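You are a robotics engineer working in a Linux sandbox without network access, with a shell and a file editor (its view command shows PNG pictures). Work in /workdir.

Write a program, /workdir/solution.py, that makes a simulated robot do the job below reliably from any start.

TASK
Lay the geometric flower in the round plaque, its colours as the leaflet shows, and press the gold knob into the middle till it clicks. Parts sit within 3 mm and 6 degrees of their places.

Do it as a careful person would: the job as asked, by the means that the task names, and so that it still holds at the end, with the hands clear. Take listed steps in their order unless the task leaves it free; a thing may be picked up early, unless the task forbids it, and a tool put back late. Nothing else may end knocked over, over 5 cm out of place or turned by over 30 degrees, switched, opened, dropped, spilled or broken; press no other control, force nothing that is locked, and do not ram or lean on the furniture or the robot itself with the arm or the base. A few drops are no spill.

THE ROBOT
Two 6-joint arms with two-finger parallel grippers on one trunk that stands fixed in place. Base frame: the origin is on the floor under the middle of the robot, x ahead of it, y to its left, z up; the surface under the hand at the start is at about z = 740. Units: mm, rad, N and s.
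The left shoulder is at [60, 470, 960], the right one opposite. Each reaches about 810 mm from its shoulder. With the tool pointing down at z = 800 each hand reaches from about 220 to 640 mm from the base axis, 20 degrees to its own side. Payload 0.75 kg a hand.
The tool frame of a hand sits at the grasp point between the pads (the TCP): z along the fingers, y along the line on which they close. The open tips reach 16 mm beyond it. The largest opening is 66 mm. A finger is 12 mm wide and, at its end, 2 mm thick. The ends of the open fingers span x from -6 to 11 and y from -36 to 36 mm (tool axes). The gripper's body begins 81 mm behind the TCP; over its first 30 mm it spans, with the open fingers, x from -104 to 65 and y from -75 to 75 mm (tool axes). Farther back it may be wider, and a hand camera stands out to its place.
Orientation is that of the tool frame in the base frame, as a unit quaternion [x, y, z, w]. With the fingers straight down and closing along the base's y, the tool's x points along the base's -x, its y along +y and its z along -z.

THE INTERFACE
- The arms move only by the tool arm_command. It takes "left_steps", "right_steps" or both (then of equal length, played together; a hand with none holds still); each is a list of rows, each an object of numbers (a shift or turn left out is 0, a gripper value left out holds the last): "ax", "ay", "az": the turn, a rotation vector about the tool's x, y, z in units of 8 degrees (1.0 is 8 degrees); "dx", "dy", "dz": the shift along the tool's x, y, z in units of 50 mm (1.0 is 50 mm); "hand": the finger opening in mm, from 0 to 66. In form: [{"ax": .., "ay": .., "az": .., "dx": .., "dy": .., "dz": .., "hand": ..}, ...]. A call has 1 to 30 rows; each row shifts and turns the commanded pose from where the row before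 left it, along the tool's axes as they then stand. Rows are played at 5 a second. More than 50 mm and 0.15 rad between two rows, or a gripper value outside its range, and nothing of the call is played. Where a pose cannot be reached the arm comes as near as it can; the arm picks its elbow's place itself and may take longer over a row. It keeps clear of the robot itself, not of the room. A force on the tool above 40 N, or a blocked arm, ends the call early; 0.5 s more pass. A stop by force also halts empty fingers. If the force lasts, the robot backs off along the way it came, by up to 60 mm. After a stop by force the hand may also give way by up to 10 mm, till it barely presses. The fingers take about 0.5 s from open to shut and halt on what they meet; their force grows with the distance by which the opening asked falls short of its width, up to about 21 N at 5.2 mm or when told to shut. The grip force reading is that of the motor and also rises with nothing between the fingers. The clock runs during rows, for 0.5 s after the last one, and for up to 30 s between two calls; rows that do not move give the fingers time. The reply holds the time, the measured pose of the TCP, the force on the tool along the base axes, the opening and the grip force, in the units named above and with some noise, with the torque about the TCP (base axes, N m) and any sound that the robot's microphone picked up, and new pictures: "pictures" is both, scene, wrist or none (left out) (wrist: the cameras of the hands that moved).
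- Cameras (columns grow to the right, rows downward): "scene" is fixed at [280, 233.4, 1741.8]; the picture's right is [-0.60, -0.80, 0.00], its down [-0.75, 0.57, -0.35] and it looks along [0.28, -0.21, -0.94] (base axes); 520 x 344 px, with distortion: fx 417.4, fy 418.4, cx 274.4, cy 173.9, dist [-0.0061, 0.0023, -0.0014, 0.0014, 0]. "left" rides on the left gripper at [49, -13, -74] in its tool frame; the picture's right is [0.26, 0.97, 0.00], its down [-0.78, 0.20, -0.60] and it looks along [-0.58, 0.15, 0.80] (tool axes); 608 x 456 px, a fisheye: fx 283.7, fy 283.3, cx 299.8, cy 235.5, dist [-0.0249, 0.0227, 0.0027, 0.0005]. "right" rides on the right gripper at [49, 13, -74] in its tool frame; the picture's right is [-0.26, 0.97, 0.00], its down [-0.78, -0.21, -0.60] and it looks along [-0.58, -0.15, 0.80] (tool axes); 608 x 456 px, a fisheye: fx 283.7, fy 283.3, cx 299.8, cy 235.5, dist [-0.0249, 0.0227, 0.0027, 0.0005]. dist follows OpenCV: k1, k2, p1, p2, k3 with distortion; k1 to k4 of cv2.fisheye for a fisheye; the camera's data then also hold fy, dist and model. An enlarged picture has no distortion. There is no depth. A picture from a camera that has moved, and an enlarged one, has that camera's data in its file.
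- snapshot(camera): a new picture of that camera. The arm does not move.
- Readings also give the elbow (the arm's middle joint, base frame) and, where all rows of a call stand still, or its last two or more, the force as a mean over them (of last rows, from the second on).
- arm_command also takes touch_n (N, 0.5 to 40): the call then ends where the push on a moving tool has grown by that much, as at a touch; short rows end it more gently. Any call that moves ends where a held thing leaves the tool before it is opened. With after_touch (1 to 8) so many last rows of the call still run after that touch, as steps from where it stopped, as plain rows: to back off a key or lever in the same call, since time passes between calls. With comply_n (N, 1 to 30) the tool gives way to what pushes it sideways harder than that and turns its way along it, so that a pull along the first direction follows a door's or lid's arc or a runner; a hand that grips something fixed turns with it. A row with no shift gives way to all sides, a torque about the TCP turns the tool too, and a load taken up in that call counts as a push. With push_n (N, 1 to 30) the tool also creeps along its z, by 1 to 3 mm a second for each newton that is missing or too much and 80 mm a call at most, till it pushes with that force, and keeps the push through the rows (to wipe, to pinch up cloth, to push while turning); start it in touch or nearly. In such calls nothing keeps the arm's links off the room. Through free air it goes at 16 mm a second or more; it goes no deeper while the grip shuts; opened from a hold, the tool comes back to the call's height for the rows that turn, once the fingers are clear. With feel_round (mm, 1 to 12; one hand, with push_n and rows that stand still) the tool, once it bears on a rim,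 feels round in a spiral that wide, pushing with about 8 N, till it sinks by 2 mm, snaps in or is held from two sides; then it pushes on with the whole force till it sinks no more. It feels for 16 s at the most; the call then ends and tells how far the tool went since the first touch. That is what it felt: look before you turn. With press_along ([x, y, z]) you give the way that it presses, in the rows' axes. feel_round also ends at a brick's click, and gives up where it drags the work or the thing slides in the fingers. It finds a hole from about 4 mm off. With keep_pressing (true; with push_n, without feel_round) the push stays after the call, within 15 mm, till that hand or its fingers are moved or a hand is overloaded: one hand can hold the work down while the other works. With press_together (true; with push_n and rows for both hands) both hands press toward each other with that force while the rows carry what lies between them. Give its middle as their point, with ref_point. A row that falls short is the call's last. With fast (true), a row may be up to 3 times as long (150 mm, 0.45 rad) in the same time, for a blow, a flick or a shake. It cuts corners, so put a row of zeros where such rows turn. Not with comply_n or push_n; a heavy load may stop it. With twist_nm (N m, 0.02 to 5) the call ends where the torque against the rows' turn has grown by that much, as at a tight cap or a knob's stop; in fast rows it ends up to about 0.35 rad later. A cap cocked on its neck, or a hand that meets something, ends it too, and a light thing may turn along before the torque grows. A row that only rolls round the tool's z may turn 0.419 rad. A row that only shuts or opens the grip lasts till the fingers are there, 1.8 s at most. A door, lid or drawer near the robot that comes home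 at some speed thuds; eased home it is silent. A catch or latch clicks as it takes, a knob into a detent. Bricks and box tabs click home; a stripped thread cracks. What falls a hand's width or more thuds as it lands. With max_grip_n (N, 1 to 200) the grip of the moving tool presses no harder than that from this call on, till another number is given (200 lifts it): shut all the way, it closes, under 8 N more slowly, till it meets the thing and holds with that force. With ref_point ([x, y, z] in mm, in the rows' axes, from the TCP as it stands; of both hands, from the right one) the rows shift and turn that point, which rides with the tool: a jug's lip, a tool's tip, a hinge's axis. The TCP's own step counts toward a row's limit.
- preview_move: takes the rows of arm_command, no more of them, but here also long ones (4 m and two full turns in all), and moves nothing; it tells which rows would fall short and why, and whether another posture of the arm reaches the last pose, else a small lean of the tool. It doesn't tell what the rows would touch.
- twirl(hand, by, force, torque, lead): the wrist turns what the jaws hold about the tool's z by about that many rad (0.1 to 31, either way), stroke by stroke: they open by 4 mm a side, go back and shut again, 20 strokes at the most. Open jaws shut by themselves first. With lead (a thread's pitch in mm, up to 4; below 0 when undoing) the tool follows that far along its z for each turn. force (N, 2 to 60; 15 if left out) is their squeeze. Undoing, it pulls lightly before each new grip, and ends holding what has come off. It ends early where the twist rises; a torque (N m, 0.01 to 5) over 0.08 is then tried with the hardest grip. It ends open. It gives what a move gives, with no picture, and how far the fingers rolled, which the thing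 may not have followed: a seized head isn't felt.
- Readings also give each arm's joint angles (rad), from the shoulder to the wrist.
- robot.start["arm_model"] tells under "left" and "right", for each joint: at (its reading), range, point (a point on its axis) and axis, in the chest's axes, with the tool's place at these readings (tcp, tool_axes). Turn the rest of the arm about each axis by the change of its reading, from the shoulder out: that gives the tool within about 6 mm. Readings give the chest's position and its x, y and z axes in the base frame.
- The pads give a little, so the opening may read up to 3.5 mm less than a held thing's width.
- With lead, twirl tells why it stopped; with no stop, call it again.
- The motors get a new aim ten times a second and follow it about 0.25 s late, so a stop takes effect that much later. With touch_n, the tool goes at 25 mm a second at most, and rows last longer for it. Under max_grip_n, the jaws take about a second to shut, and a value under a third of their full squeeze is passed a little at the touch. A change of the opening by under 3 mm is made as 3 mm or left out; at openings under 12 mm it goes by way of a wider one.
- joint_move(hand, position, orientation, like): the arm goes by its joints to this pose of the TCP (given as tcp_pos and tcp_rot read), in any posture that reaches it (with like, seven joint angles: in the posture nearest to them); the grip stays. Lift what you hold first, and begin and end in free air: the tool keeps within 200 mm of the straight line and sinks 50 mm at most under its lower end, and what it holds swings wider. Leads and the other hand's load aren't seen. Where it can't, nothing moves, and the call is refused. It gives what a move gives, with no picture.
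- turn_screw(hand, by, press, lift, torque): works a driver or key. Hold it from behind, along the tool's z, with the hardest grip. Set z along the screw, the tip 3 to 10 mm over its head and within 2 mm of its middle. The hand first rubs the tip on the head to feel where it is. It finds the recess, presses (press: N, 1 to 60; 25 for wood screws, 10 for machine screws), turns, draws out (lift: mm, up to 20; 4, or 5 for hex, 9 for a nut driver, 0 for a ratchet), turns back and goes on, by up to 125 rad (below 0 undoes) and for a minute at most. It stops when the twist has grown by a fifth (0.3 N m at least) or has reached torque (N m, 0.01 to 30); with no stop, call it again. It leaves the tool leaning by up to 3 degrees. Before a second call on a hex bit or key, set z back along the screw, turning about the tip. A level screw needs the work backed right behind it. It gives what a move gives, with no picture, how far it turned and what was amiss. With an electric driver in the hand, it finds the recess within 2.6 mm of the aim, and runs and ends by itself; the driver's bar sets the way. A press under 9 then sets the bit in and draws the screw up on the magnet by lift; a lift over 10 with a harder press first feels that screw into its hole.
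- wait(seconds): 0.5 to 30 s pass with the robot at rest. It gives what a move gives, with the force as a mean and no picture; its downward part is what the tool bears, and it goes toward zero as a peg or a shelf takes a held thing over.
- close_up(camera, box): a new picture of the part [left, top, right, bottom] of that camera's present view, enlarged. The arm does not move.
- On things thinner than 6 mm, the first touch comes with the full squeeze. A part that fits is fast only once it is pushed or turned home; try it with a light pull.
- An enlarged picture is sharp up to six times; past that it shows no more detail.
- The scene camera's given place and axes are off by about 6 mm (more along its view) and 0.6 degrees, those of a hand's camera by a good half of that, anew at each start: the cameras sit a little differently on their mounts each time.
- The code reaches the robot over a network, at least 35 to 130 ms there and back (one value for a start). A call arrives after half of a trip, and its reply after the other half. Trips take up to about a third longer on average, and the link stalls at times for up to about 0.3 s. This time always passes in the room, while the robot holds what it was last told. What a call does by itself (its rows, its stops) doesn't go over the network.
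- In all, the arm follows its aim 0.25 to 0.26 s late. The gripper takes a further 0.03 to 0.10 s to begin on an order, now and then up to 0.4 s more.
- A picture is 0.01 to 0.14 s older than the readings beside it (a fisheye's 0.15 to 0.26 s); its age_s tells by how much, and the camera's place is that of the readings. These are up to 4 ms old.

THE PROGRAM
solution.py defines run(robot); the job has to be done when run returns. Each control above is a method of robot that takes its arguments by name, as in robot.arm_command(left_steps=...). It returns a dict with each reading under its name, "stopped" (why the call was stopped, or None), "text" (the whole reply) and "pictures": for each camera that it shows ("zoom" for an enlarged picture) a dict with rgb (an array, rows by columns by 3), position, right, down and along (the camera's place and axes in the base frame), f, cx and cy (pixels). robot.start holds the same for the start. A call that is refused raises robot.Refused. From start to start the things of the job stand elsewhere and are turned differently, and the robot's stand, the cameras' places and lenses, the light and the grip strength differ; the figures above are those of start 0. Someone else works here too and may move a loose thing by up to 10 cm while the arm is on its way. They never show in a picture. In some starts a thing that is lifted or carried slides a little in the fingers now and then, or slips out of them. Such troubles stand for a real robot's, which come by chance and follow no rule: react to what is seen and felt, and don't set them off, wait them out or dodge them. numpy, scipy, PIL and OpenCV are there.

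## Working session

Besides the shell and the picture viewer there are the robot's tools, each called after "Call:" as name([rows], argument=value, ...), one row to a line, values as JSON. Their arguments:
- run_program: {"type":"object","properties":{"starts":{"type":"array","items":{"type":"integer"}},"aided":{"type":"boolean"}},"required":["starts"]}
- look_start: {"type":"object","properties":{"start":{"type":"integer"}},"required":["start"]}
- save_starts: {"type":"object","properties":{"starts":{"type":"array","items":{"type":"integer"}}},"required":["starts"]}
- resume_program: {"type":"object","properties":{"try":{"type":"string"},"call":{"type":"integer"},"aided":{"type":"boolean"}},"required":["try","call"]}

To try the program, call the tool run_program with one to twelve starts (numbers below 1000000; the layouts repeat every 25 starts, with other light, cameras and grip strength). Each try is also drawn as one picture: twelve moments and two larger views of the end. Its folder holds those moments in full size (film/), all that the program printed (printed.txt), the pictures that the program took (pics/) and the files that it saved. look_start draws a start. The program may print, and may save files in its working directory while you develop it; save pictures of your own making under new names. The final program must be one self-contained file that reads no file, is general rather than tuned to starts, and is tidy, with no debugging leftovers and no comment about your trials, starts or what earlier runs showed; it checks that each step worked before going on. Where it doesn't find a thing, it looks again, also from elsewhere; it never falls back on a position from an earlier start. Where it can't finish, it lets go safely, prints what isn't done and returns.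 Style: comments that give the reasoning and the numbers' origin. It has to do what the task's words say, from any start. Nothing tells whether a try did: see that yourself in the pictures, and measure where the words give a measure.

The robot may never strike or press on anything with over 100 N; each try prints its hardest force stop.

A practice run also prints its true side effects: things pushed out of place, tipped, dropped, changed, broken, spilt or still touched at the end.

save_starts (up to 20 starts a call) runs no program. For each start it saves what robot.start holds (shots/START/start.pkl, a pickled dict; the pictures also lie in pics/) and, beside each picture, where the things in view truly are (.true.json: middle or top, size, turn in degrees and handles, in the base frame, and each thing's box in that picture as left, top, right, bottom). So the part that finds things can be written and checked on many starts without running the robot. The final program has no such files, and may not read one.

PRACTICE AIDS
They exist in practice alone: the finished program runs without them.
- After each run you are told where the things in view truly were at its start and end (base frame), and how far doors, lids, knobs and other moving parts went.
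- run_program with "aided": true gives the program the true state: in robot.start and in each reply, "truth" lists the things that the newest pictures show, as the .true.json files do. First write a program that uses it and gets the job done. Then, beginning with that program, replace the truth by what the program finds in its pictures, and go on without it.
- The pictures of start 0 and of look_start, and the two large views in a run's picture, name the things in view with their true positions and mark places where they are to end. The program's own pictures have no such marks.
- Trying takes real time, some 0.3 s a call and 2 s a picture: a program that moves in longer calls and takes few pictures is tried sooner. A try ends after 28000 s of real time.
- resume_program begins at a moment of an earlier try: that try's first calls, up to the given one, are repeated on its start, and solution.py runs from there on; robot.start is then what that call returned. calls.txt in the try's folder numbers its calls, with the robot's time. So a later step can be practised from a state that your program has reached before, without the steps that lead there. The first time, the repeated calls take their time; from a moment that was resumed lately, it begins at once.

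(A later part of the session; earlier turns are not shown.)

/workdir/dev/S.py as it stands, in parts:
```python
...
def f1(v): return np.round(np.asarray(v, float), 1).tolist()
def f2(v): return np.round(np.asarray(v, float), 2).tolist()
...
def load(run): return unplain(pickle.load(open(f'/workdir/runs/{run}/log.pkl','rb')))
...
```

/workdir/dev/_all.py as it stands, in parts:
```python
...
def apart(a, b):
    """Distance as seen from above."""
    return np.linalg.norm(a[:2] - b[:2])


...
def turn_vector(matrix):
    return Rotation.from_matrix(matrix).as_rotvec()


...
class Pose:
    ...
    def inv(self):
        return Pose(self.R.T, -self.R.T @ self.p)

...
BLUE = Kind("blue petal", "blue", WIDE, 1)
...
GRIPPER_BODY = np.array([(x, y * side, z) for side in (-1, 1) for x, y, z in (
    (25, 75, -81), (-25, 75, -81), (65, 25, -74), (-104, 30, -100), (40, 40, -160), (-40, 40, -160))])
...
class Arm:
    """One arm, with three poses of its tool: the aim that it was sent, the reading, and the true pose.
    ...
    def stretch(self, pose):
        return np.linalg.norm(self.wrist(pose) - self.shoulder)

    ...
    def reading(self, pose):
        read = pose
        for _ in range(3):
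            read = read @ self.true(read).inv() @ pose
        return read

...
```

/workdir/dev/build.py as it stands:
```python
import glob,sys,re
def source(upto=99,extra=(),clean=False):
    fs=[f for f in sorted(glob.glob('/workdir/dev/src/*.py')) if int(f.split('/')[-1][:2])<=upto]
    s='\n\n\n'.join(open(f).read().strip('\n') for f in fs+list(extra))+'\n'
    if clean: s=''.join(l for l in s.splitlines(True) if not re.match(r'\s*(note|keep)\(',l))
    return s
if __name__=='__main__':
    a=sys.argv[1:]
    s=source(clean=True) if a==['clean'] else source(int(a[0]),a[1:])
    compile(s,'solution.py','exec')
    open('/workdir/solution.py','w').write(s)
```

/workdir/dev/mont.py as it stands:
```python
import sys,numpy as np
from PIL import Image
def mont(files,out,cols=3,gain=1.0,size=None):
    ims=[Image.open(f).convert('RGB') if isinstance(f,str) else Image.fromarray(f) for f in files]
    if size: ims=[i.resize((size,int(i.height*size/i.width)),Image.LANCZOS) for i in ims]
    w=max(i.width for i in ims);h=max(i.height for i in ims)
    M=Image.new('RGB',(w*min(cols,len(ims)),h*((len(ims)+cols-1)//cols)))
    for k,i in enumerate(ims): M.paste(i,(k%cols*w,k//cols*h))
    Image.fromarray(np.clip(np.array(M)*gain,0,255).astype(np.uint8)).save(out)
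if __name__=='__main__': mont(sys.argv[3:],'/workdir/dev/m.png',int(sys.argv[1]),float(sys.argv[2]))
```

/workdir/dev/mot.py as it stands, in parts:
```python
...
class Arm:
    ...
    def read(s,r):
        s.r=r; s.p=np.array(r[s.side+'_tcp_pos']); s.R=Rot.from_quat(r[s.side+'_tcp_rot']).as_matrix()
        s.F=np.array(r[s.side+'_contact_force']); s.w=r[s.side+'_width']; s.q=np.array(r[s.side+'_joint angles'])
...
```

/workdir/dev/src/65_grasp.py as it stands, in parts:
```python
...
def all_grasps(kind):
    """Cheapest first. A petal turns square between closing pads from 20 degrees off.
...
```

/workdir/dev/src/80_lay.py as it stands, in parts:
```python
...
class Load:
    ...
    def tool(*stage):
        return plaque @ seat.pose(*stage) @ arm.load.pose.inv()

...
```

Call:
run_program(starts=[43,68,93,27,52,58])

```text
start 43: the program ran to its end; ended at 811 s after 531 calls; force stops 0; side effects: none; picture: runs/032_start43/film.png
truly, at the start (base frame, mm): round plaque middle [552.0, 43.0, 751.0], turned -90.0 degrees; yellow petal middle [469.0, 360.0, 754.0], turned 11.0 degrees; teal petal middle [473.0, 296.0, 754.0], turned -1.0 degrees; yellow petal middle [600.0, 383.0, 754.0], turned 92.0 degrees; teal petal middle [477.0, 233.0, 754.0], turned 7.0 degrees; yellow petal middle [620.0, 215.0, 754.0], turned 119.0 degrees; teal petal middle [564.0, 311.0, 754.0], turned 40.0 degrees; blue petal middle [672.0, -154.0, 752.0], turned 93.0 degrees; green petal middle [469.0, -167.0, 754.0], turned 100.0 degrees; blue petal middle [541.0, -143.0, 754.0], turned 25.0 degrees; green petal middle [524.0, -286.0, 754.0], turned 42.0 degrees; blue petal middle [650.0, -325.0, 754.0], turned 149.0 degrees; green petal middle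 [600.0, -257.0, 754.0], turned -167.0 degrees; gold knob middle [548.0, 250.0, 756.0], turned -89.0 degrees; wide petal board middle [549.0, -233.0, 743.0], turned -88.0 degrees; slim petal board middle [543.0, 301.0, 743.0], turned -86.0 degrees
truly, at the end (base frame, mm): round plaque middle [542.0, 40.0, 751.0], turned -91.0 degrees; yellow petal middle [541.0, -12.0, 764.0], turned -91.0 degrees; teal petal middle [586.0, 14.0, 765.0], turned -32.0 degrees; yellow petal middle [587.0, 65.0, 765.0], turned 29.0 degrees; teal petal middle [496.0, 15.0, 765.0], turned -151.0 degrees; yellow petal middle [497.0, 67.0, 765.0], turned 149.0 degrees; teal petal middle [543.0, 92.0, 765.0], turned -90.0 degrees; blue petal middle [454.0, 41.0, 765.0], turned 179.0 degrees; green petal middle [499.0, 117.0, 765.0], turned 119.0 degrees; blue petal middle [587.0, 115.0, 765.0], turned 59.0 degrees; green petal middle [629.0, 39.0, 765.0], turned -1.0 degrees; blue petal middle [584.0, -37.0, 765.0], turned -61.0 degrees; green petal middle [496.0, -35.0, 765.0], turned -121.0 degrees; gold knob middle [542.0, 40.0, 767.0], turned -125.0 degrees; slim petal board middle [543.0, 301.0, 743.0], turned -86.0 degrees
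The flower is laid and the knob has clicked.
calls 531 t 809.8

start 68: the program ran to its end; ended at 890 s after 562 calls; force stops 0; side effects: none; picture: runs/032_start68/film.png
truly, at the start (base frame, mm): round plaque middle [552.0, 43.0, 751.0], turned -90.0 degrees; yellow petal middle [469.0, 360.0, 754.0], turned 11.0 degrees; teal petal middle [473.0, 296.0, 754.0], turned -1.0 degrees; yellow petal middle [600.0, 383.0, 754.0], turned 92.0 degrees; teal petal middle [477.0, 233.0, 754.0], turned 7.0 degrees; yellow petal middle [620.0, 215.0, 754.0], turned 119.0 degrees; teal petal middle [564.0, 311.0, 754.0], turned 40.0 degrees; blue petal middle [672.0, -154.0, 752.0], turned 93.0 degrees; green petal middle [469.0, -167.0, 754.0], turned 100.0 degrees; blue petal middle [541.0, -143.0, 754.0], turned 25.0 degrees; green petal middle [524.0, -286.0, 754.0], turned 42.0 degrees; blue petal middle [650.0, -325.0, 754.0], turned 149.0 degrees; green petal middle [600.0, -257.0, 754.0], turned -167.0 degrees; gold knob middle [548.0, 250.0, 756.0], turned -89.0 degrees; wide petal board middle [549.0, -233.0, 743.0], turned -88.0 degrees; slim petal board middle [543.0, 301.0, 743.0], turned -86.0 degrees
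truly, at the end (base frame, mm): round plaque middle [540.0, 41.0, 751.0], turned -89.0 degrees; yellow petal middle [540.0, -11.0, 765.0], turned -89.0 degrees; teal petal middle [584.0, 16.0, 765.0], turned -31.0 degrees; yellow petal middle [584.0, 67.0, 765.0], turned 31.0 degrees; teal petal middle [494.0, 14.0, 765.0], turned -149.0 degrees; yellow petal middle [494.0, 67.0, 765.0], turned 150.0 degrees; teal petal middle [539.0, 93.0, 765.0], turned -88.0 degrees; blue petal middle [452.0, 40.0, 765.0], turned -179.0 degrees; green petal middle [495.0, 117.0, 765.0], turned 121.0 degrees; blue petal middle [583.0, 117.0, 765.0], turned 61.0 degrees; green petal middle [627.0, 42.0, 765.0], turned 1.0 degrees; blue petal middle [584.0, -35.0, 765.0], turned -59.0 degrees; green petal middle [496.0, -35.0, 765.0], turned -119.0 degrees; gold knob middle [540.0, 41.0, 767.0], turned -123.0 degrees; slim petal board middle [543.0, 301.0, 743.0], turned -86.0 degrees
The flower is laid and the knob has clicked.
calls 562 t 888.2

start 93: the program ran to its end; ended at 868 s after 586 calls; force stops 0; side effects: none; picture: runs/032_start93/film.png
truly, at the start (base frame, mm): round plaque middle [552.0, 43.0, 751.0], turned -90.0 degrees; yellow petal middle [469.0, 360.0, 754.0], turned 11.0 degrees; teal petal middle [473.0, 296.0, 754.0], turned -1.0 degrees; yellow petal middle [600.0, 383.0, 754.0], turned 92.0 degrees; teal petal middle [477.0, 233.0, 754.0], turned 7.0 degrees; yellow petal middle [620.0, 215.0, 754.0], turned 119.0 degrees; teal petal middle [564.0, 311.0, 754.0], turned 40.0 degrees; blue petal middle [672.0, -154.0, 752.0], turned 93.0 degrees; green petal middle [469.0, -167.0, 754.0], turned 100.0 degrees; blue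 petal middle [541.0, -143.0, 754.0], turned 25.0 degrees; green petal middle [524.0, -286.0, 754.0], turned 42.0 degrees; blue petal middle [650.0, -325.0, 754.0], turned 149.0 degrees; green petal middle [600.0, -257.0, 754.0], turned -167.0 degrees; gold knob middle [548.0, 250.0, 756.0], turned -89.0 degrees; slim petal board middle [543.0, 301.0, 743.0], turned -86.0 degrees; wide petal board middle [549.0, -233.0, 743.0], turned -88.0 degrees
truly, at the end (base frame, mm): round plaque middle [544.0, 42.0, 751.0], turned -92.0 degrees; yellow petal middle [542.0, -10.0, 765.0], turned -92.0 degrees; teal petal middle [587.0, 15.0, 765.0], turned -33.0 degrees; yellow petal middle [589.0, 66.0, 764.0], turned 28.0 degrees; teal petal middle [497.0, 17.0, 765.0], turned -151.0 degrees; yellow petal middle [499.0, 69.0, 765.0], turned 148.0 degrees; teal petal middle [545.0, 94.0, 765.0], turned -91.0 degrees; blue petal middle [719.0, -191.0, 748.0], turned 93.0 degrees; green petal middle [469.0, -167.0, 754.0], turned 100.0 degrees; blue petal middle [590.0, 116.0, 765.0], turned 58.0 degrees; green petal middle [524.0, -286.0, 754.0], turned 42.0 degrees; blue petal middle [585.0, -35.0, 765.0], turned -62.0 degrees; green petal middle [601.0, -257.0, 754.0], turned -167.0 degrees; gold knob middle [548.0, 250.0, 756.0], turned -89.0 degrees
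Looking again: a blue petal lies out of reach
Looking again: a blue petal lies out of reach
Looking again: a blue petal lies out of reach
Looking again: a blue petal lies out of reach
Looking again: a blue petal lies out of reach
Looking again: a blue petal lies out of reach
Looking again: a blue petal lies out of reach
Looking again: a blue petal lies out of reach
Looking again: a blue petal lies out of reach
Looking again: a blue petal lies out of reach
Giving up: a blue petal lies out of reach
Not laid: blue petal, green petal, green petal, green petal, gold knob
The knob has not clicked.
calls 586 t 867.1

start 27: the program ran to its end; ended at 1008 s after 645 calls; force stops 0; side effects: none; picture: runs/032_start27/film.png
truly, at the start (base frame, mm): round plaque middle [523.0, 111.0, 751.0], turned -92.0 degrees; yellow petal middle [469.0, 438.0, 754.0], turned 9.0 degrees; teal petal middle [471.0, 374.0, 754.0], turned -3.0 degrees; yellow petal middle [647.0, 387.0, 754.0], turned -88.0 degrees; teal petal middle [473.0, 310.0, 754.0], turned 5.0 degrees; yellow petal middle [586.0, 361.0, 754.0], turned 101.0 degrees; teal petal middle [656.0, 463.0, 754.0], turned -35.0 degrees; blue petal middle [620.0, -81.0, 754.0], turned -161.0 degrees; green petal middle [522.0, -92.0, 754.0], turned 89.0 degrees; blue petal middle [425.0, -259.0, 752.0], turned -27.0 degrees; green petal middle [550.0, -240.0, 754.0], turned 170.0 degrees; blue petal middle [676.0, -229.0, 753.0], turned 175.0 degrees; green petal middle [594.0, -173.0, 754.0], turned 5.0 degrees; gold knob middle [648.0, 303.0, 756.0], turned 126.0 degrees; wide petal board middle [553.0, -173.0, 743.0], turned -89.0 degrees; slim petal board middle [541.0, 376.0, 743.0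], turned -88.0 degrees
truly, at the end (base frame, mm): round plaque middle [362.0, 30.0, 751.0], turned -94.0 degrees; yellow petal middle [359.0, -21.0, 764.0], turned -93.0 degrees; teal petal middle [405.0, 1.0, 765.0], turned -33.0 degrees; yellow petal middle [319.0, 59.0, 765.0], turned 146.0 degrees; teal petal middle [314.0, 8.0, 765.0], turned 26.0 degrees; yellow petal middle [408.0, 53.0, 765.0], turned 27.0 degrees; teal petal middle [366.0, 82.0, 765.0], turned -95.0 degrees; blue petal middle [412.0, 104.0, 765.0], turned 56.0 degrees; green petal middle [324.0, 109.0, 765.0], turned 116.0 degrees; blue petal middle [275.0, 36.0, 765.0], turned 176.0 degrees; green petal middle [312.0, -43.0, 764.0], turned -124.0 degrees; blue petal middle [400.0, -48.0, 765.0], turned -64.0 degrees; green petal middle [450.0, 24.0, 765.0], turned -5.0 degrees; gold knob middle [362.0, 30.0, 767.0], turned 91.0 degrees
Looking again: the plaque is not where it was seen
The plaque is not back in its place: a step did not come to its end
The flower is laid and the knob has clicked.
calls 645 t 1007.8

start 52: the program ran to its end; ended at 979 s after 633 calls; force stops 0; side effects: none; picture: runs/032_start52/film.png
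truly, at the start (base frame, mm): round plaque middle [523.0, 111.0, 751.0], turned -92.0 degrees; yellow petal middle [470.0, 438.0, 754.0], turned 9.0 degrees; teal petal middle [472.0, 374.0, 754.0], turned -3.0 degrees; yellow petal middle [647.0, 386.0, 754.0], turned -88.0 degrees; teal petal middle [474.0, 310.0, 754.0], turned 5.0 degrees; yellow petal middle [586.0, 361.0, 754.0], turned 101.0 degrees; teal petal middle [657.0, 462.0, 754.0], turned -35.0 degrees; blue petal middle [620.0, -82.0, 754.0], turned -161.0 degrees; green petal middle [522.0, -92.0, 754.0], turned 88.0 degrees; blue petal middle [425.0, -259.0, 752.0], turned -27.0 degrees; green petal middle [550.0, -240.0, 754.0], turned 170.0 degrees; blue petal middle [676.0, -230.0, 753.0], turned 175.0 degrees; green petal middle [594.0, -173.0, 754.0], turned 5.0 degrees; gold knob middle [648.0, 302.0, 756.0], turned 126.0 degrees; slim petal board middle [541.0, 376.0, 743.0], turned -88.0 degrees
truly, at the end (base frame, mm): round plaque middle [558.0, 83.0, 751.0], turned -97.0 degrees; yellow petal middle [551.0, 32.0, 765.0], turned -97.0 degrees; teal petal middle [599.0, 52.0, 765.0], turned -39.0 degrees; yellow petal middle [516.0, 115.0, 765.0], turned 142.0 degrees; teal petal middle [509.0, 63.0, 765.0], turned 24.0 degrees; yellow petal middle [605.0, 103.0, 765.0], turned 24.0 degrees; teal petal middle [564.0, 134.0, 765.0], turned 84.0 degrees; blue petal middle [611.0, 152.0, 765.0], turned 53.0 degrees; green petal middle [524.0, 164.0, 765.0], turned 113.0 degrees; blue petal middle [472.0, 94.0, 765.0], turned 173.0 degrees; green petal middle [505.0, 14.0, 765.0], turned -127.0 degrees; blue petal middle [592.0, 2.0, 765.0], turned -67.0 degrees; green petal middle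 [644.0, 72.0, 765.0], turned -7.0 degrees; gold knob middle [558.0, 83.0, 767.0], turned 108.0 degrees; slim petal board middle [541.0, 376.0, 743.0], turned -88.0 degrees
Looking again: the fingers did not touch the plaque
The flower is laid and the knob has clicked.
calls 633 t 977.8

start 58: the program ran to its end; ended at 853 s after 571 calls; force stops 0; side effects: none; picture: runs/032_start58/film.png
truly, at the start (base frame, mm): round plaque middle [583.0, -59.0, 751.0], turned 96.0 degrees; yellow petal middle [528.0, 269.0, 754.0], turned 7.0 degrees; teal petal middle [528.0, 205.0, 754.0], turned -5.0 degrees; yellow petal middle [614.0, 269.0, 754.0], turned -8.0 degrees; teal petal middle [528.0, 141.0, 754.0], turned 3.0 degrees; yellow petal middle [682.0, 111.0, 754.0], turned -18.0 degrees; teal petal middle [656.0, 186.0, 754.0], turned 156.0 degrees; blue petal middle [477.0, -415.0, 753.0], turned -118.0 degrees; green petal middle [587.0, -421.0, 753.0], turned -13.0 degrees; blue petal middle [592.0, -239.0, 754.0], turned 99.0 degrees; green petal middle [629.0, -333.0, 754.0], turned 74.0 degrees; blue petal middle [673.0, -426.0, 752.0], turned -178.0 degrees; green petal middle [507.0, -233.0, 754.0], turned 11.0 degrees; gold knob middle [681.0, 290.0, 756.0], turned 43.0 degrees; wide petal board middle [598.0, -315.0, 743.0], turned -90.0 degrees
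truly, at the end (base frame, mm): round plaque middle [565.0, -57.0, 751.0], turned 97.0 degrees; yellow petal middle [570.0, -108.0, 765.0], turned -85.0 degrees; teal petal middle [611.0, -77.0, 765.0], turned -24.0 degrees; yellow petal middle [605.0, -26.0, 765.0], turned -142.0 degrees; teal petal middle [522.0, -87.0, 765.0], turned -143.0 degrees; yellow petal middle [516.0, -36.0, 765.0], turned -24.0 degrees; teal petal middle [558.0, -5.0, 765.0], turned 97.0 degrees; blue petal middle [599.0, 24.0, 765.0], turned 67.0 degrees; green petal middle [513.0, 13.0, 765.0], turned 127.0 degrees; blue petal middle [616.0, -126.0, 765.0], turned -53.0 degrees; green petal middle [529.0, -137.0, 765.0], turned -113.0 degrees; blue petal middle [478.0, -67.0, 765.0], turned -173.0 degrees; green petal middle [651.0, -47.0, 765.0], turned 7.0 degrees; gold knob middle [565.0, -57.0, 767.0], turned -34.0 degrees
Looking again: a gold knob did not come between the fingers
The flower is laid and the knob has clicked.
calls 571 t 851.6
```

```bash
cd /workdir; grep -n "did not touch" solution.py dev/src/*.py runs/032_start52/*.txt | head; for s in 43 68 93; do echo == $s; grep -A14 "lengthwise True" runs/032_start$s/notes.txt | grep -v TEXT | cut -c1-150 | head -24; done
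```

```text
solution.py:1034:        raise Trouble("the fingers did not touch the plaque")
dev/src/55_calib.py:62:        raise Trouble("the fingers did not touch the plaque")
runs/032_start52/notes.txt:28:34 TROUBLE the fingers did not touch the plaque 
runs/032_start52/printed.txt:1:Looking again: the fingers did not touch the plaque
== 43
308 PLAN blue petal pocket 8 direct False lengthwise True [0.0, 0.84] cost 8.2 opening 66.0
312    fits ([1.8, 1.4, -3.4], [12.6, 0.3, -0.1], 0.94) 0.65
312 find blue petal [672.0, -161.0, 742.3] [12.6, 0.3, 93.1] 0.94
312    fits ([1.8, 1.4, -3.4], [12.6, 0.3, -0.1], 0.94) 0.65
312 find blue petal [672.0, -161.0, 742.3] [12.6, 0.4, 93.1] 0.94
312    fits ([1.8, 1.4, -3.4], [12.6, 0.3, -0.1], 0.93) 0.63
312 find blue petal [672.0, -161.0, 742.3] [12.6, 0.3, 93.1] 0.93
312    fits ([1.8, 1.4, -3.4], [12.6, 0.3, -0.1], 0.94) 0.64
312 find blue petal [672.0, -161.0, 742.3] [12.6, 0.3, 93.1] 0.94
314 pick err [1.9, 0.5, 4.7]
315 pick err [-0.5, -1.2, -1.3]
316 width 54.6
317 PUT DOWN [405.0, -320.0, 743.9]
323 DRAW [363.3, -16.2, 762.0] 29.3 goal [364.2, -15.0, 762.0] 30.3
325    fits ([0.2, 0.0, -0.1], [0.2, -0.8, 0.0], 0.99) 0.98
== 68
310 PLAN blue petal pocket 8 direct False lengthwise True [0.0, 0.91] cost 8.6 opening 66.0
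314    fits ([1.7, 1.3, -3.8], [13.0, 0.9, 0.1], 0.94) 0.64
314 find blue petal [672.6, -151.5, 742.4] [13.0, 0.9, 92.2] 0.94
314    fits ([1.7, 1.3, -3.8], [13.0, 0.9, 0.1], 0.94) 0.63
314 find blue petal [672.6, -151.5, 742.4] [13.0, 0.9, 92.2] 0.94
314    fits ([2.8, 2.3, -1.2], [16.1, -9.1, 0.4], 0.74) 0.63
314 find blue petal [671.6, -150.4, 744.9] [16.1, -9.1, 92.4] 0.74
314    fits ([1.7, 1.3, -3.8], [13.0, 0.9, 0.1], 0.94) 0.63
314 find blue petal [672.6, -151.5, 742.4] [13.0, 0.9, 92.2] 0.94
316 pick err [-2.7, -0.5, -4.1]
317 width 54.6
318 PUT DOWN [380.0, -270.0, 744.1]
324 DRAW [363.3, -15.0, 762.0] 28.9 goal [366.1, -15.0, 762.0] 29.7
326    fits ([0.3, 0.0, -0.3], [0.4, -1.3, 0.0], 0.99) 0.99
326 find blue petal [381.5, -272.7, 736.8] [0.0, -0.0, 37.6] 0.99
== 93
```

```bash
cd /workdir; echo 27; grep -E "DRAW|BACK|fingers|slide|TROUBLE|spread" runs/032_start27/notes.txt | awk '!/DRAW/ || NR<20' | cut -c1-190; 
```

```text
27
33 TROUBLE the plaque is not where it was seen 
99 DRAW [450.5, 139.5, 762.0] 26.5 goal [378.4, 40.0, 762.0] 26.5
107 fingers [-1.0, 1.0, -6.3] [2.8, -1.6, 5.7] 0.3
111 fingers [0.7, -2.0, -8.4] [4.2, 1.8, 5.6] 5.6
111 slide 0.0 [[506.5, 228.1, 755.9], [394.8, 51.6, 753.5]] [([2.8, -1.6, 5.7], [-1.8, 1.4, 10.1]), ([4.2, 1.8, 5.6], [0.7, 1.8, 1.0])]
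112 slide 12.4 [[501.4, 219.6, 755.9], [386.1, 39.5, 752.8]] [([12.3, 10.0, 6.8], [5.0, 1.6, 8.4]), ([9.7, 9.5, 6.8], [9.0, 13.4, 3.7])]
113 slide 36.4 [[488.8, 199.1, 755.8], [372.9, 19.4, 753.0]] [([14.9, 9.2, 7.8], [2.2, 3.6, 13.3]), ([11.6, 9.5, 8.4], [10.6, 16.6, 1.1])]
114 slide 60.3 [[474.8, 179.8, 755.7], [359.0, -0.1, 753.1]] [([17.7, 8.7, 7.7], [6.4, 0.7, 8.8]), ([13.9, 9.2, 8.5], [11.0, 16.5, 2.3])]
115 slide 84.6 [[458.8, 161.5, 755.7], [343.7, -19.2, 753.4]] [([18.5, 9.0, 7.7], [8.0, -0.3, 8.2]), ([14.9, 9.2, 8.8], [10.5, 15.3, 1.5])]
116 slide 110.4 [[440.9, 142.4, 755.3], [327.7, -39.1, 753.7]] [([15.9, 9.7, 7.3], [-0.1, 6.0, 7.3]), ([14.0, 9.3, 9.1], [10.2, 13.6, 2.2])]
117 slide 131.6 [[430.7, 123.1, 755.2], [315.3, -55.8, 753.9]] [([17.6, 10.2, 7.2], [-1.2, 9.3, 10.6]), ([14.3, 11.9, 9.3], [11.2, 14.5, 3.4])]
127 DRAW [378.2, 37.4, 762.0] 25.8 goal [378.4, 40.0, 762.0] 26.5
153 DRAW [378.0, 36.6, 762.0] 25.7 goal [378.4, 40.0, 762.0] 26.5
179 DRAW [378.3, 37.4, 762.0] 25.8 goal [378.4, 40.0, 762.0] 26.5
204 DRAW [377.5, 37.4, 762.0] 25.8 goal [378.4, 40.0, 762.0] 26.5
230 DRAW [378.6, 36.6, 762.0] 25.7 goal [378.4, 40.0, 762.0] 26.5
256 DRAW [377.7, 37.2, 762.0] 25.8 goal [378.4, 40.0, 762.0] 26.5
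282 DRAW [377.8, 37.7, 762.0] 25.8 goal [378.4, 40.0, 762.0] 26.5
310 DRAW [377.5, 37.8, 762.0] 25.8 goal [378.4, 40.0, 762.0] 26.5
520 BACK [378.1, 37.6, 762.0] 25.8 home [450.5, 139.5, 762.0] 26.5
520 spread 50.0
528 fingers [1.6, 0.4, -9.3] [5.5, -2.6, 5.0] 0.0
532 fingers [1.3, 1.3, -11.1] [1.7, 5.2, 3.2] 0.2
532 slide 0.0 [[263.0, 113.0, 751.0], [325.5, -88.9, 751.0]] [([5.5, -2.6, 5.0], [0.2, -0.7, 1.3]), ([1.7, 5.2, 3.2], [0.8, 0.1, 0.8])]
533 slide 8.8 [[265.3, 124.2, 744.5], [329.3, -82.8, 746.8]] [([1.5, -0.5, -0.6], [1.4, -2.0, -0.8]), ([-0.8, 2.4, 0.0], [-2.5, -3.3, 0.9])]
534 slide 15.2 [[274.4, 133.3, 742.5], [329.5, -82.8, 747.0]] [([2.2, 1.0, -3.1], [1.7, -2.6, -1.5]), ([-8.9, -4.6, -0.1], [-13.8, -18.6, 14.4])]
547 BACK [378.1, 37.6, 762.0] 25.8 home [450.5, 139.5, 762.0] 26.5
547 spread 50.0
555 fingers [1.6, -0.5, -9.8] [6.0, -1.8, 5.0] 0.1
559 fingers [0.0, 0.4, -11.7] [-0.1, 5.8, 3.3] 0.0
559 slide 0.0 [[262.7, 112.3, 750.7], [324.2, -89.8, 750.1]] [([6.0, -1.8, 5.0], [0.5, -0.3, 1.7]), ([-0.1, 5.8, 3.3], [0.5, 0.6, 1.1])]
560 slide 8.7 [[265.7, 122.8, 745.2], [328.3, -84.0, 746.0]] [([2.6, -0.5, 0.3], [0.2, -2.3, -0.6]), ([-2.4, 2.7, 0.2], [-1.5, -3.5, 0.5])]
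561 slide 14.5 [[273.8, 130.2, 743.2], [329.0, -83.2, 746.7]] [([2.9, -1.0, -2.0], [1.9, -2.1, 0.0]), ([-9.5, -4.0, 0.7], [-12.6, -16.8, 12.1])]
573 BACK [378.1, 37.6, 762.0] 25.8 home [450.5, 139.5, 762.0] 26.5
573 spread 50.0
581 fingers [-0.1, 1.0, -10.9] [4.8, -1.7, 3.7] 0.3
585 fingers [-1.2, -0.6, -11.6] [-0.8, 3.4, 2.6] 0.4
585 slide 0.0 [[261.5, 113.9, 749.4], [322.9, -90.9, 750.5]] [([4.8, -1.7, 3.7], [0.7, -0.9, 1.7]), ([-0.8, 3.4, 2.6], [0.6, -1.4, 2.2])]
586 slide 9.9 [[265.7, 123.1, 744.5], [328.2, -82.7, 747.6]] [([2.6, -1.6, -0.3], [0.8, -1.6, 0.5]), ([-1.8, 2.6, 0.4], [-1.9, -3.3, 1.6])]
587 slide 16.3 [[271.1, 134.4, 741.0], [328.7, -82.4, 748.0]] [([0.7, 1.2, -4.2], [1.3, -4.2, -1.6]), ([-8.2, -4.9, 0.7], [-10.7, -16.4, 11.8])]
600 BACK [378.1, 37.6, 762.0] 25.8 home [450.5, 139.5, 762.0] 26.5
600 spread 50.0
608 fingers [-1.5, 2.1, -9.5] [2.7, -0.1, 4.0] 0.5
612 fingers [1.2, -0.8, -10.2] [-0.1, 3.5, 3.4] 0.3
612 slide 0.0 [[260.0, 114.8, 750.9], [325.5, -90.9, 751.5]] [([2.7, -0.1, 4.0], [-1.2, 2.1, 1.5]), ([-0.1, 3.5, 3.4], [0.2, -1.4, 1.2])]
613 slide 9.0 [[265.4, 122.2, 747.1], [330.4, -83.6, 748.7]] [([1.7, -1.7, 1.1], [1.1, -1.6, 0.1]), ([-1.7, 1.8, 1.5], [-2.6, -3.4, 1.1])]
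614 slide 15.5 [[272.5, 132.0, 743.5], [331.1, -82.8, 748.7]] [([2.6, -0.7, -2.4], [1.3, -2.8, -1.6]), ([-7.3, -5.8, 1.6], [-12.2, -18.4, 14.0])]
624 BACK [378.1, 37.6, 762.0] 25.8 home [450.5, 139.5, 762.0] 26.5
624 spread 50.0
632 fingers [-0.4, -0.8, -12.3] [3.9, -3.1, 4.0] 0.1
636 fingers [-0.4, -0.3, -13.0] [-0.3, 5.5, 2.2] 0.0
636 slide 0.0 [[261.1, 112.0, 748.1], [324.0, -90.4, 748.9]] [([3.9, -3.1, 4.0], [0.1, -0.2, 2.2]), ([-0.3, 5.5, 2.2], [0.6, 0.5, 1.4])]
637 slide 9.8 [[265.7, 122.6, 743.1], [328.6, -83.5, 746.2]] [([2.1, -1.5, -0.3], [0.7, -1.0, 0.5]), ([-2.1, 3.5, 0.4], [-2.3, -3.9, 1.8])]
638 slide 16.1 [[271.4, 133.6, 739.3], [329.1, -83.4, 746.4]] [([0.8, 1.2, -4.4], [2.4, -2.9, -1.8]), ([-9.2, -4.3, 0.4], [-12.4, -17.9, 12.7])]
```

```bash
cd /workdir; grep -E "find blue|PLAN|TROUBLE" runs/032_start93/notes.txt | cut -c1-150 | sed -n 7,22p; ls runs/032_start93 runs/032_start93/film; grep -c . runs/032_start93/calls.txt; sed -n 20,40p runs/032_start52/notes.txt | cut -c1-160; cat dev/src/55_calib.py
```

```text
268 find blue petal [557.6, -135.9, 744.1] [0.0, -0.0, 25.5] 0.96
268 PLAN blue petal pocket 6 direct True lengthwise False [0.0, -0.28] cost 0.2 opening 51.9
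272 find blue petal [556.5, -136.5, 744.8] [-0.0, 0.0, 25.7] 0.99
295 find blue petal [653.5, -316.8, 744.5] [-0.0, 0.0, 148.6] 0.9
295 PLAN blue petal pocket 10 direct True lengthwise False [0.0, 0.28] cost 0.3 opening 51.9
299 find blue petal [651.3, -316.5, 745.6] [0.0, 0.0, 149.1] 1.0
321 find blue petal [688.1, -136.9, 745.7] [0.0, -0.0, 59.5] 0.15
321 find blue petal [688.1, -136.9, 745.7] [0.0, -0.0, 59.5] 0.15
321 find blue petal [728.2, -179.8, 738.3] [0.0, -0.0, 93.3] 0.96
321 TROUBLE a blue petal lies out of reach 
334 find blue petal [727.2, -179.2, 738.4] [0.0, -0.0, 93.7] 0.97
334 TROUBLE a blue petal lies out of reach 
347 find blue petal [727.2, -179.4, 738.2] [0.0, -0.0, 93.6] 0.97
347 TROUBLE a blue petal lies out of reach 
374 find blue petal [727.2, -179.5, 738.5] [0.0, -0.0, 93.7] 0.96
374 TROUBLE a blue petal lies out of reach 
runs/032_start93:
calls.txt
film
film.png
log.pkl
notes.txt
pics
printed.txt
solution.py

runs/032_start93/film:
00_0s.png
01_62s.png
02_99s.png
03_171s.png
04_341s.png
05_518s.png
06_549s.png
07_622s.png
08_693s.png
09_799s.png
10_843s.png
11_868s.png
586
26 plaque 0 34 [3.3, 0.4, -2.8] [-1.2, 1.5, -0.9]
28 feel 3.4 [0.1, -0.5, 1.5]
29 feel 5.6 [-0.3, 1.0, 1.6]
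30 feel 3.4 [0.4, -0.4, 0.9]
31 feel 3.5 [0.3, -0.2, 2.0]
32 feel 3.7 [1.0, -0.3, 1.2]
33 feel 5.4 [-1.3, 0.3, 1.1]
34 feel 4.5 [-2.2, 0.6, 1.6]
34 TROUBLE the fingers did not touch the plaque 
40 scene plaque 780 [581.7, 94.3, 762.0] [0.0, -0.0, 26.9]
47 plaque 75 449 [-3.7, -5.8, 1.8] [1.4, -2.4, -3.0]
47 left dq [1.91, 0.06, 0.23, -2.67, -0.31, -0.76] shift [-0.3, 1.1, -0.6] cam [0.08, -0.01, -0.0] [0.2, 0.2, 0.1] res [0.1]
49 plaque 25 372 [-1.7, -0.7, 0.1] [-0.2, -0.1, -0.1]
49 left dq [2.32, -0.15, 0.11, -2.91, 0.11, -0.36] shift [-0.9, 1.2, -2.3] cam [-0.17, -0.07, 0.0] [-1.2, -2.5, 0.8] res [0.6, 0.6]
51 plaque 25 574 [1.9, 4.0, -0.5] [0.4, -0.4, 0.1]
51 left dq [2.15, 0.12, -0.51, -3.21, 0.52, -0.43] shift [-1.8, 2.7, -3.3] cam [-0.43, -0.2, 0.0] [-1.9, -1.3, 0.9] res [0.6, 0.6, 0.6]
53 plaque 25 522 [1.8, 2.3, -0.9] [0.3, -0.5, 0.1]
53 left dq [0.74, -0.04, -0.23, -3.22, 0.37, -1.83] shift [6.1, 13.5, -2.6] cam [-0.38, -0.21, -0.0] [-2.2, -2.2, 1.4] res [0.9, 0.6, 0.6, 1.1]
55 plaque 25 490 [-0.5, -0.4, -0.8] [0.3, -0.1, 0.0]
55 left dq [0.53, -0.48, 0.27, -3.25, 0.22, -2.02] shift [8.3, 14.6, -3.9] cam [-0.38, -0.13, -0.0] [-2.6, -2.5, 1.4] res [0.8, 1.1, 1.3, 0.6, 1.2]
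57 plaque 25 253 [-0.1, 0.7, -0.4] [-0.0, -0.0, 0.0]
def fit_errors(arm, views, plaque, touch=None):
    """Set the arm's errors so that all views agree on one plaque pose, and the tips lie on it at the touch.

    The spreads follow the robot's data: a few degrees in all, a few millimetres, 0.4 degrees for the camera.
    A view of the plaque is good to 0.5 mm and 0.1 degrees; each one's largest miss is returned in these units.
    """
    spread = np.r_[[0.04] * 6, [6.0] * 3, 0.007, 0.007, 0.001, [3.0] * 3]

    def misses(errors):
        mount, out = arm.camera_mount(errors), []
        for read, seen in views:
            camera = arm.true(read, errors) @ mount
            expected = plaque @ seen.inv()
            out += [(camera.p - expected.p) / 0.5, turn_vector(camera.R @ expected.R.T) / 0.002]
        if touch:
            out.append([(mount @ touch).inv()(FINGERTIP)[2] / 0.1])
        return np.concatenate(out + [errors / spread])

    fit = least_squares(misses, arm.errors, x_scale=spread, loss="soft_l1", f_scale=2)
    note(arm.side, 'dq', f2(np.degrees(fit.x[:6])), 'shift', f1(fit.x[6:9]), 'cam', f2(np.degrees(fit.x[9:12])), f1(fit.x[12:]), 'res', f1(abs(fit.fun[:6 * len(views)].reshape(-1, 6)).max(1)))
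    arm.errors = fit.x
    return abs(fit.fun[:6 * len(views)]).reshape(-1, 6).max(1)


# Views of the plaque as (ahead, aside, height, roll, lean). The first is high, where large errors matter least.
# They differ in every joint, most of all in the roll, which tells the camera's mount from the wrist.
CALIBRATION_VIEWS = ((-30, 0, 180, 0, 0), (-40, 0, 120, 0.5, 0), (0, 60, 90, -2, 0), (20, 0, 80, 0, 0.25),
                     (0, -60, 90, 2, 0), (-70, 0, 70, 0.6, -0.1), (0, 0, 70, -0.6, 0))


def calibrate(arm, plaque):
    """Find where the hand and its camera truly are, from several views of the plaque and one touch on it."""
    arm.errors = np.zeros(15)
    bearing = arm.bearing(plaque.p)
    out, side = level(bearing), level(bearing + math.pi / 2)
    middle = plaque.p - out * max(0, apart(plaque.p, arm.shoulder) - 545)  # as far out as the hand stays upright
    views, misses = [], []
    for ahead, aside, height, roll, lean in CALIBRATION_VIEWS:
        point = middle + ahead * out + aside * side + height * EZ
        point[0] = max(point[0], 300)
        arm.move(arm.reaching(point, bearing + roll, 0.03, lean), grip=66, rest=3)
        picture = arm.look()
        # Each view improves the errors, so that the next one needs less of a search.
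        seen = see_plaque(picture, plaque, (25, 12, 0) if views else (75, 40, 20))
        if seen:
            if arm.white is None:
                arm.white = grout_white(picture, seen)
            views.append((picture.read, picture.pose.inv() @ seen))
            misses = fit_errors(arm, views, plaque)
    while len(views) > 5 and max(misses) > 4:
        del views[np.argmax(misses)]
        misses = fit_errors(arm, views, plaque)
    if len(views) < 5 or max(misses) > 8:
        raise Trouble("the views of the plaque do not agree")
    # The views leave the fingertips' height open by about 7 mm, as the camera's mount is not exact.
    # They are set down on the olive ring, which has flat tiles 30 mm wide between the pockets.
    spots = [p for p in (plaque(89 * level(k * SIXTH)) for k in range(6)) if p[0] > 300]
    spot = min(spots, key=lambda p: apart(p, arm.shoulder))
    top = arm.tips_at(spot, heading(plaque.p - spot), 0.1)
    arm.steer(top.shifted(EZ * 35), top.shifted(EZ * 10), step=15, grip=20)
    if not arm.feel_down(28):
        raise Trouble("the fingers did not touch the plaque")
    note('pressed', f1(arm.pose.p - top.p), f1(arm.lag), f1(arm.force))
    picture = arm.look()
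    seen = see_plaque(picture, plaque, (0, 10))
    if seen is None:
        raise Trouble("the plaque is not where it was seen")
    arm.move(top.shifted(EZ * 70), grip=66)
    fit_errors(arm, views, plaque, touch=picture.pose.inv() @ seen)
```

View /workdir/runs/032_start93/film.png

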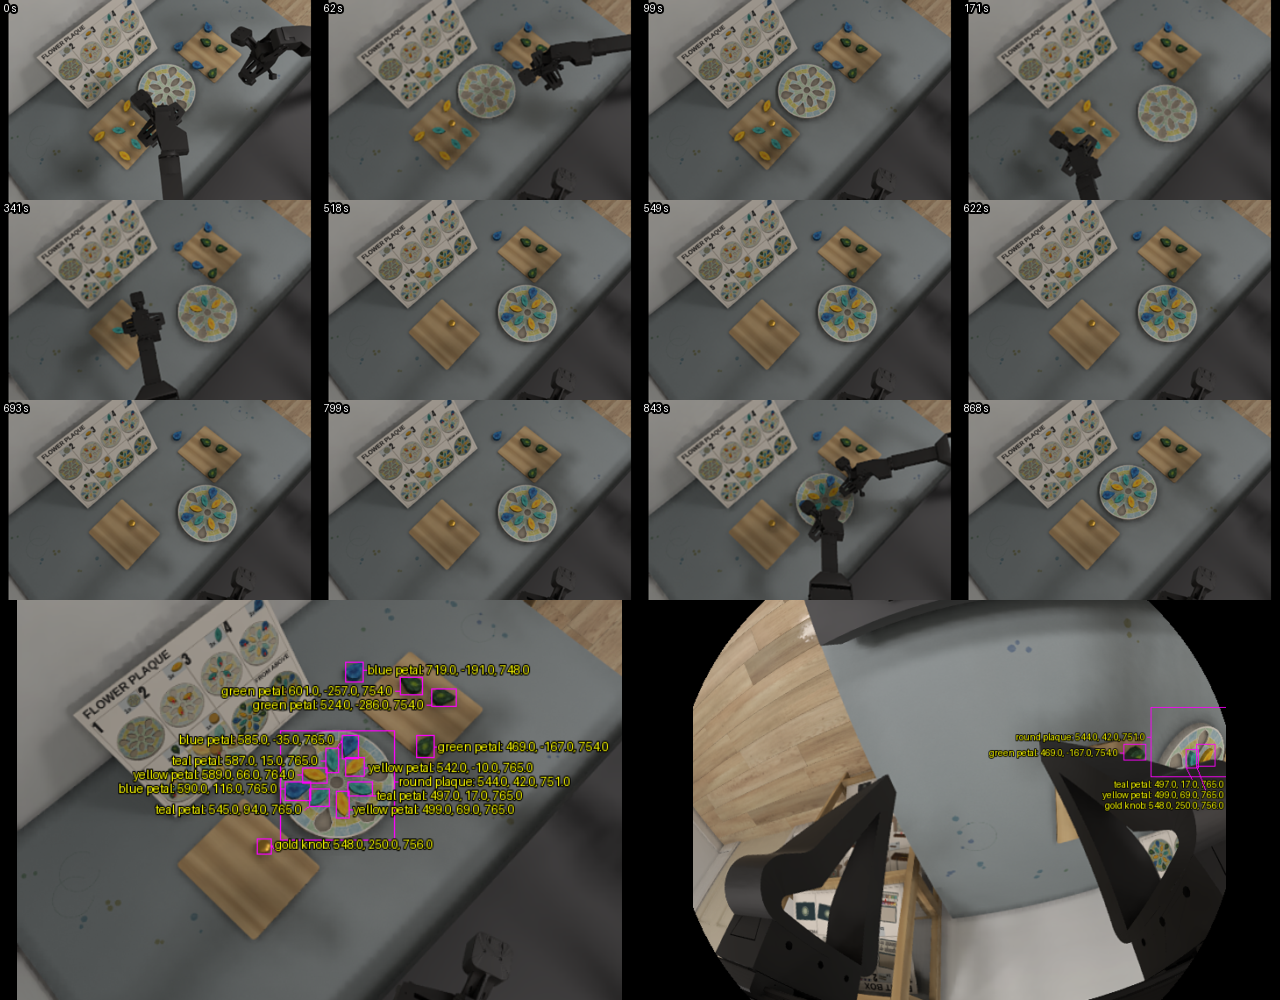

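```bash
cd /workdir/dev; cat > y3.py <<'E'
from S import *
import os
n=0
for d in sorted(glob.glob('/workdir/runs/0[23]*_start*')):
    if not os.path.exists(d+'/log.pkl'): continue
    try: L=load(d.split('/')[-1])
    except Exception as e: continue
    F=[e for e in L if e['tag']=='find']
    if len(F)<20: continue
    n+=1
    for k,e in enumerate(F):
        if e['best'] is not None and apart(e['best'].p,e['rough'].p)>22:
            sh=lambda p:min(apart(p,np.array([60,s*470,0])) for s in(1,-1))
            print(d.split('/')[-1],e['n'],e['name'],f1(e['rough'].p[:2]),'->',f1(e['best'].p[:2]),round(sh(e['rough'].p)),round(sh(e['best'].p)),'moved',round(apart(e['best'].p,e['rough'].p)))
print(n)
E
python3 y3.py; cat src/62_leaflet.py; cat src/60_scene.py | sed -n 20,84p
```

```text
023_start5 120 yellow petal [644.6, 317.6] -> [690.7, 353.2] 604 641 moved 58
026_start15 103 yellow petal [498.2, 327.2] -> [485.4, 299.5] 461 458 moved 30
030_start26 202 teal petal [480.2, 131.2] -> [529.0, 116.3] 540 587 moved 51
030_start44 152 yellow petal [582.2, 326.0] -> [534.2, 312.6] 542 500 moved 50
032_start93 321 blue petal [678.2, -141.2] -> [728.2, -179.8] 700 728 moved 63
032_start93 453 blue petal [715.4, -199.7] -> [727.4, -179.0] 709 728 moved 24
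032_start93 505 blue petal [713.0, -198.8] -> [727.5, -179.0] 707 728 moved 25
46
# The leaflet leans against the wall behind the work. This plane only serves to undo the slant of the view:
# the flower is searched for all over it. Its print is 93 mm across, the plaque 248.
LEAFLET_X, LEAFLET_Z, LEAFLET_LEAN = 808.0, 873.0, 0.56
PAGE_X, PAGE_Y = (-190, 60), (-340, 340)
PRINT_SCALE = 93 / 248


def leaflet_plane(y, yaw=0.0):
    """A frame on the page, with x up the page: the print lies in it as the plaque lies before the robot."""
    return Pose(turn(EZ * yaw) @ turn(EY * (LEAFLET_LEAN - math.pi / 2)), (LEAFLET_X, y, LEAFLET_Z))


def printed_flower(yaw, pitch):
    """How dark the finished flower is printed: white paper, pale mosaic, strong parts."""
    scale = PRINT_SCALE / pitch
    half = int(1.06 * PLAQUE_RADIUS * scale)
    image = np.zeros((2 * half + 1, 2 * half + 1), np.uint8)
    cv2.circle(image, (half, half), round(PLAQUE_RADIUS * scale), 80, -1, cv2.LINE_AA)
    for outline, place in POCKETS:
        corners = (Pose.flat(0, 0, 0, yaw) @ place)(lifted(outline))[:, :2] * scale + half
        cv2.fillConvexPoly(image, np.int32(16 * corners), 200, cv2.LINE_AA, 4)
    return image.astype(np.float32)


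def read_flower(picture, y, pitch=1.5):
    """The leaflet's finished flower as its turn and the kind of part in each pocket, or None."""
    matches = []
    for leaflet_yaw in np.arange(-5, 6) * 0.05:
        view = TopView(picture, picture.pose.inv() @ leaflet_plane(y, leaflet_yaw), PAGE_X, PAGE_Y, pitch)
        dark = -np.log(view.rgb.min(2) + 8)
        for yaw in np.arange(12) * SIXTH / 12:
            drawn = printed_flower(yaw, pitch)
            _, score, _, corner = cv2.minMaxLoc(cv2.matchTemplate(dark, drawn, cv2.TM_CCOEFF_NORMED))
            matches.append((score, view, yaw, np.add(corner, len(drawn) // 2)))
    score, view, yaw, middle = max(matches, key=lambda match: match[0])
    spots = Pose.flat(*middle, 0, yaw)([place.p * PRINT_SCALE / pitch for _, place in POCKETS[:12]])
    colours = np.array([cv2.getRectSubPix(view.rgb, (3, 3), (x, y)).mean((0, 1)) for x, y, _ in spots])
    kinds = []
    for ring, (first, second) in ((colours[:6], (YELLOW, TEAL)), (colours[6:], (BLUE, GREEN))):
        likeness = colour_contrast(ring, first.colour) - colour_contrast(ring, second.colour)
        ranked = np.sort(likeness)
        note('leaflet', f2(score), f1(math.degrees(yaw)), f1(view.place(*middle)), f2(likeness))
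        # There are three parts of each colour, so the ring has to fall into two clear threes.
        if score < 0.5 or ranked[3] - ranked[2] < max(0.3, 0.4 * np.ptp(ranked)):
            return None
        kinds += [first if value > ranked[2] else second for value in likeness]
    return yaw, kinds + [KNOB]
            size = np.array(self.whole.rgb.shape[1::-1])
            low = np.clip(uv.min(0), 0, size - 40)
            box = np.r_[low, np.clip(uv.max(0), low + 40, size)]
        picture = self.link.picture("scene", box, self.white)
        picture.pose = self.fix @ picture.pose
        return picture

    def area(self, xs, ys):
        return self.look(np.array([(x, y, TABLE_Z + 14) for x in xs for y in ys]))

    def plaque(self, yaw, filled):
        """The plaque's pose, with a yaw near this one, and an enlarged picture of it; or None."""
        rough = search_plaque(self.look(), PLAQUE_Z, np.array([250, 700]), np.array([-280, 320]), yaw, filled)
        picture = self.area(*(rough.p[k] + np.array([-135, 135]) for k in (0, 1)))
        pose, agree = fit_plaque(picture, picture.pose.inv() @ rough, (6, 5, 4, 4, 2.5, 1.5, 0.8, 0.6))
        seen = picture.pose @ pose
        note('scene plaque', agree, f1(seen.p), f1(eul(seen)))
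        if agree < AGREE_PLENTY or seen.tilt > 0.1 or abs(seen.p[2] - PLAQUE_Z) > 45:
            return None
        # From a metre off, the distance is the least certain: the plaque is slid along the view to its known height.
        view = seen.p - picture.pose.p
        plaque = flattened(seen.shifted(view * (PLAQUE_Z - seen.p[2]) / view[2]))
        if self.white is None:
            picture.white = self.white = grout_white(picture, seen)
            self.fix = plaque @ seen.inv()
        # In the picture handed on, the plaque lies exactly at the pose that is reported.
        picture.pose = plaque @ pose.inv()
        return plaque, picture

    def parts(self):
        """All parts in view, as (kind, rough pose), best first, from three enlarged and overlapping strips."""
        found = []
        for middle in (-370, 0, 370):
            ys = middle - 230, middle + 230
            picture = self.area(WORK_X, ys)
            for petal in PETALS:
                found += spot_parts(picture, petal.colour, WORK_X, ys, BOARD_Z)
        parts = []
        for kind, pose, _ in sorted(found, key=lambda f: -f[2]):
            if all(apart(pose.p, other.p) > SAME_PLACE for _, other in parts):
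                parts.append((kind, pose))
        return parts

    def wood(self, plaque):
        """Points of the boards, which are redder and less blue than the table."""
        picture = self.look()
        view = TopView(picture, picture.pose.inv() @ Pose.flat(0, 0, BOARD_Z), (230, 730), (-480, 560), 5.0)
        r, g, b = np.moveaxis(np.log(view.rgb / self.white + 0.04), -1, 0)
        off_plaque = np.linalg.norm(view.xy - plaque.p[:2], axis=2) > PLAQUE_RADIUS + 8
        mask = ((r - g > 0.06) & (b - g < -0.12) & off_plaque).astype(np.uint8)
        return view.xy[cv2.morphologyEx(mask, cv2.MORPH_OPEN, np.ones((4, 4))) > 0]


def parking_poses(arm, eye):
    """Folded poses of an arm, first those that hide least of the work from the eye."""
    work = np.array([[530, 330], [530, 110], [530, -110], [530, -330], [370, 0]])

    def hidden(pose):
        elbow = arm.joints(pose)[2][0]
        points = np.array([pose.p, pose([-104, 0, -95]), arm.wrist(pose), (elbow + arm.wrist(pose)) / 2, elbow])
        shadow = eye + (points - eye) * (eye[2] - TABLE_Z) / np.maximum(eye[2] - points[:, 2:], 1)
        return np.maximum(0, 300 - np.linalg.norm(shadow[:, None, :2] - work, axis=2)).sum()

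    bearings = -arm.sign * np.radians([0, 25, 50, 70])
    return sorted((Pose(tool_axes(b), arm.shoulder + 220 * level(b) + EZ * 80) for b in bearings), key=hidden)
```

```bash
cd /workdir/dev; grep -n "BOARD_Z =\|WORK_X =\|SAME_PLACE =" src/*.py; cat > y2.py <<'E'
from S import *
class FL:
    def __init__(s,n): s.start=pickle.load(open(f'/workdir/shots/{n}/start.pkl','rb'))
fl=FL(0); A=Arm(fl,'right')
print(fl.start['arm_model']['right']['range'],fl.start['arm_model']['right']['at'])
for run,n in (('032_start93',321),('030_start43',331)):
    e=[e for e in load(run) if e['tag']=='find' and e['n']==n][0]
    pose=e['best']; pic=e['pic']; corr=pic.tool@pic.read.inv()
    A.reading=lambda P,c=corr:c.inv()@P
    print(run,f1(pose.p),f1(pic.tool.p-pic.read.p),f1(np.degrees(turn_vector(corr.R))))
    rows=[]
    for g in all_grasps(BLUE):
        t=pose@g.approach; rows.append((A.stretch(A.reading(t)),t(GRIPPER_BODY)[:,2].min(),g.lengthwise,g.key,g.cost))
    for floor in (768,760,752,747,743):
        r=min(x for x in rows if x[1]>floor); print(floor,f1(r[0]),f1(r[1]),r[2],f2(r[3]),f1(r[4]))
E
python3 y2.py; grep -n -i "preview" *.py | head
```

```text
src/40_parts.py:67:SAME_PLACE = SLIM[:, 1].max() * 2 - 1  # two parts cannot lie nearer to each other than a slim petal is wide
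src/60_scene.py:4:WORK_X = (215, 810)
src/60_scene.py:5:BOARD_Z = TABLE_Z + 5  # parts lie on boards 6 mm thick, or half off them
[[-3.05433, 3.05433], [-1.81514, 1.22173], [0.0, 0.0], [0.03491, 3.10669], [-3.05433, 3.05433], [-1.8326, 2.19911], [-3.05433, 3.05433]] [1.04475, 0.15481, 0.0, 1.3158, 0.00017, 1.68512, 1.04074]
032_start93 [728.2, -179.8, 738.3] [8.1, 5.5, -2.2] [0.1, -0.9, 0.8]
768 585.1 769.6 True [3.14, 0.7] 5.3
760 576.2 762.5 True [3.14, 0.77] 5.6
752 568.3 755.2 True [3.14, 0.84] 5.9
747 561.5 747.9 True [3.14, 0.91] 6.3
743 561.5 747.9 True [3.14, 0.91] 6.3
030_start43 [715.1, -159.5, 738.7] [2.3, -13.2, -1.1] [-0.1, -0.8, 0.4]
768 582.5 768.9 False [0.0, -0.77] 1.8
760 573.0 761.4 False [0.0, -0.84] 2.1
752 564.7 753.8 False [0.0, -0.91] 2.5
747 563.5 749.5 False [0.0, -0.91] 4.3
743 557.5 746.2 False [0.0, -0.98] 2.9
dbg.py:18:            if odd and name != 'preview_move': note('TEXT', odd, [k for k in r if not k.startswith(('left', 'right'))])
e3.py:14:                    r=robot.preview_move(right_steps=rows); print(yaw,x,z,r['text'][:200])
sol020.py:1720:            if odd and name != 'preview_move': note('TEXT', odd, [k for k in r if not k.startswith(('left', 'right'))])
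```

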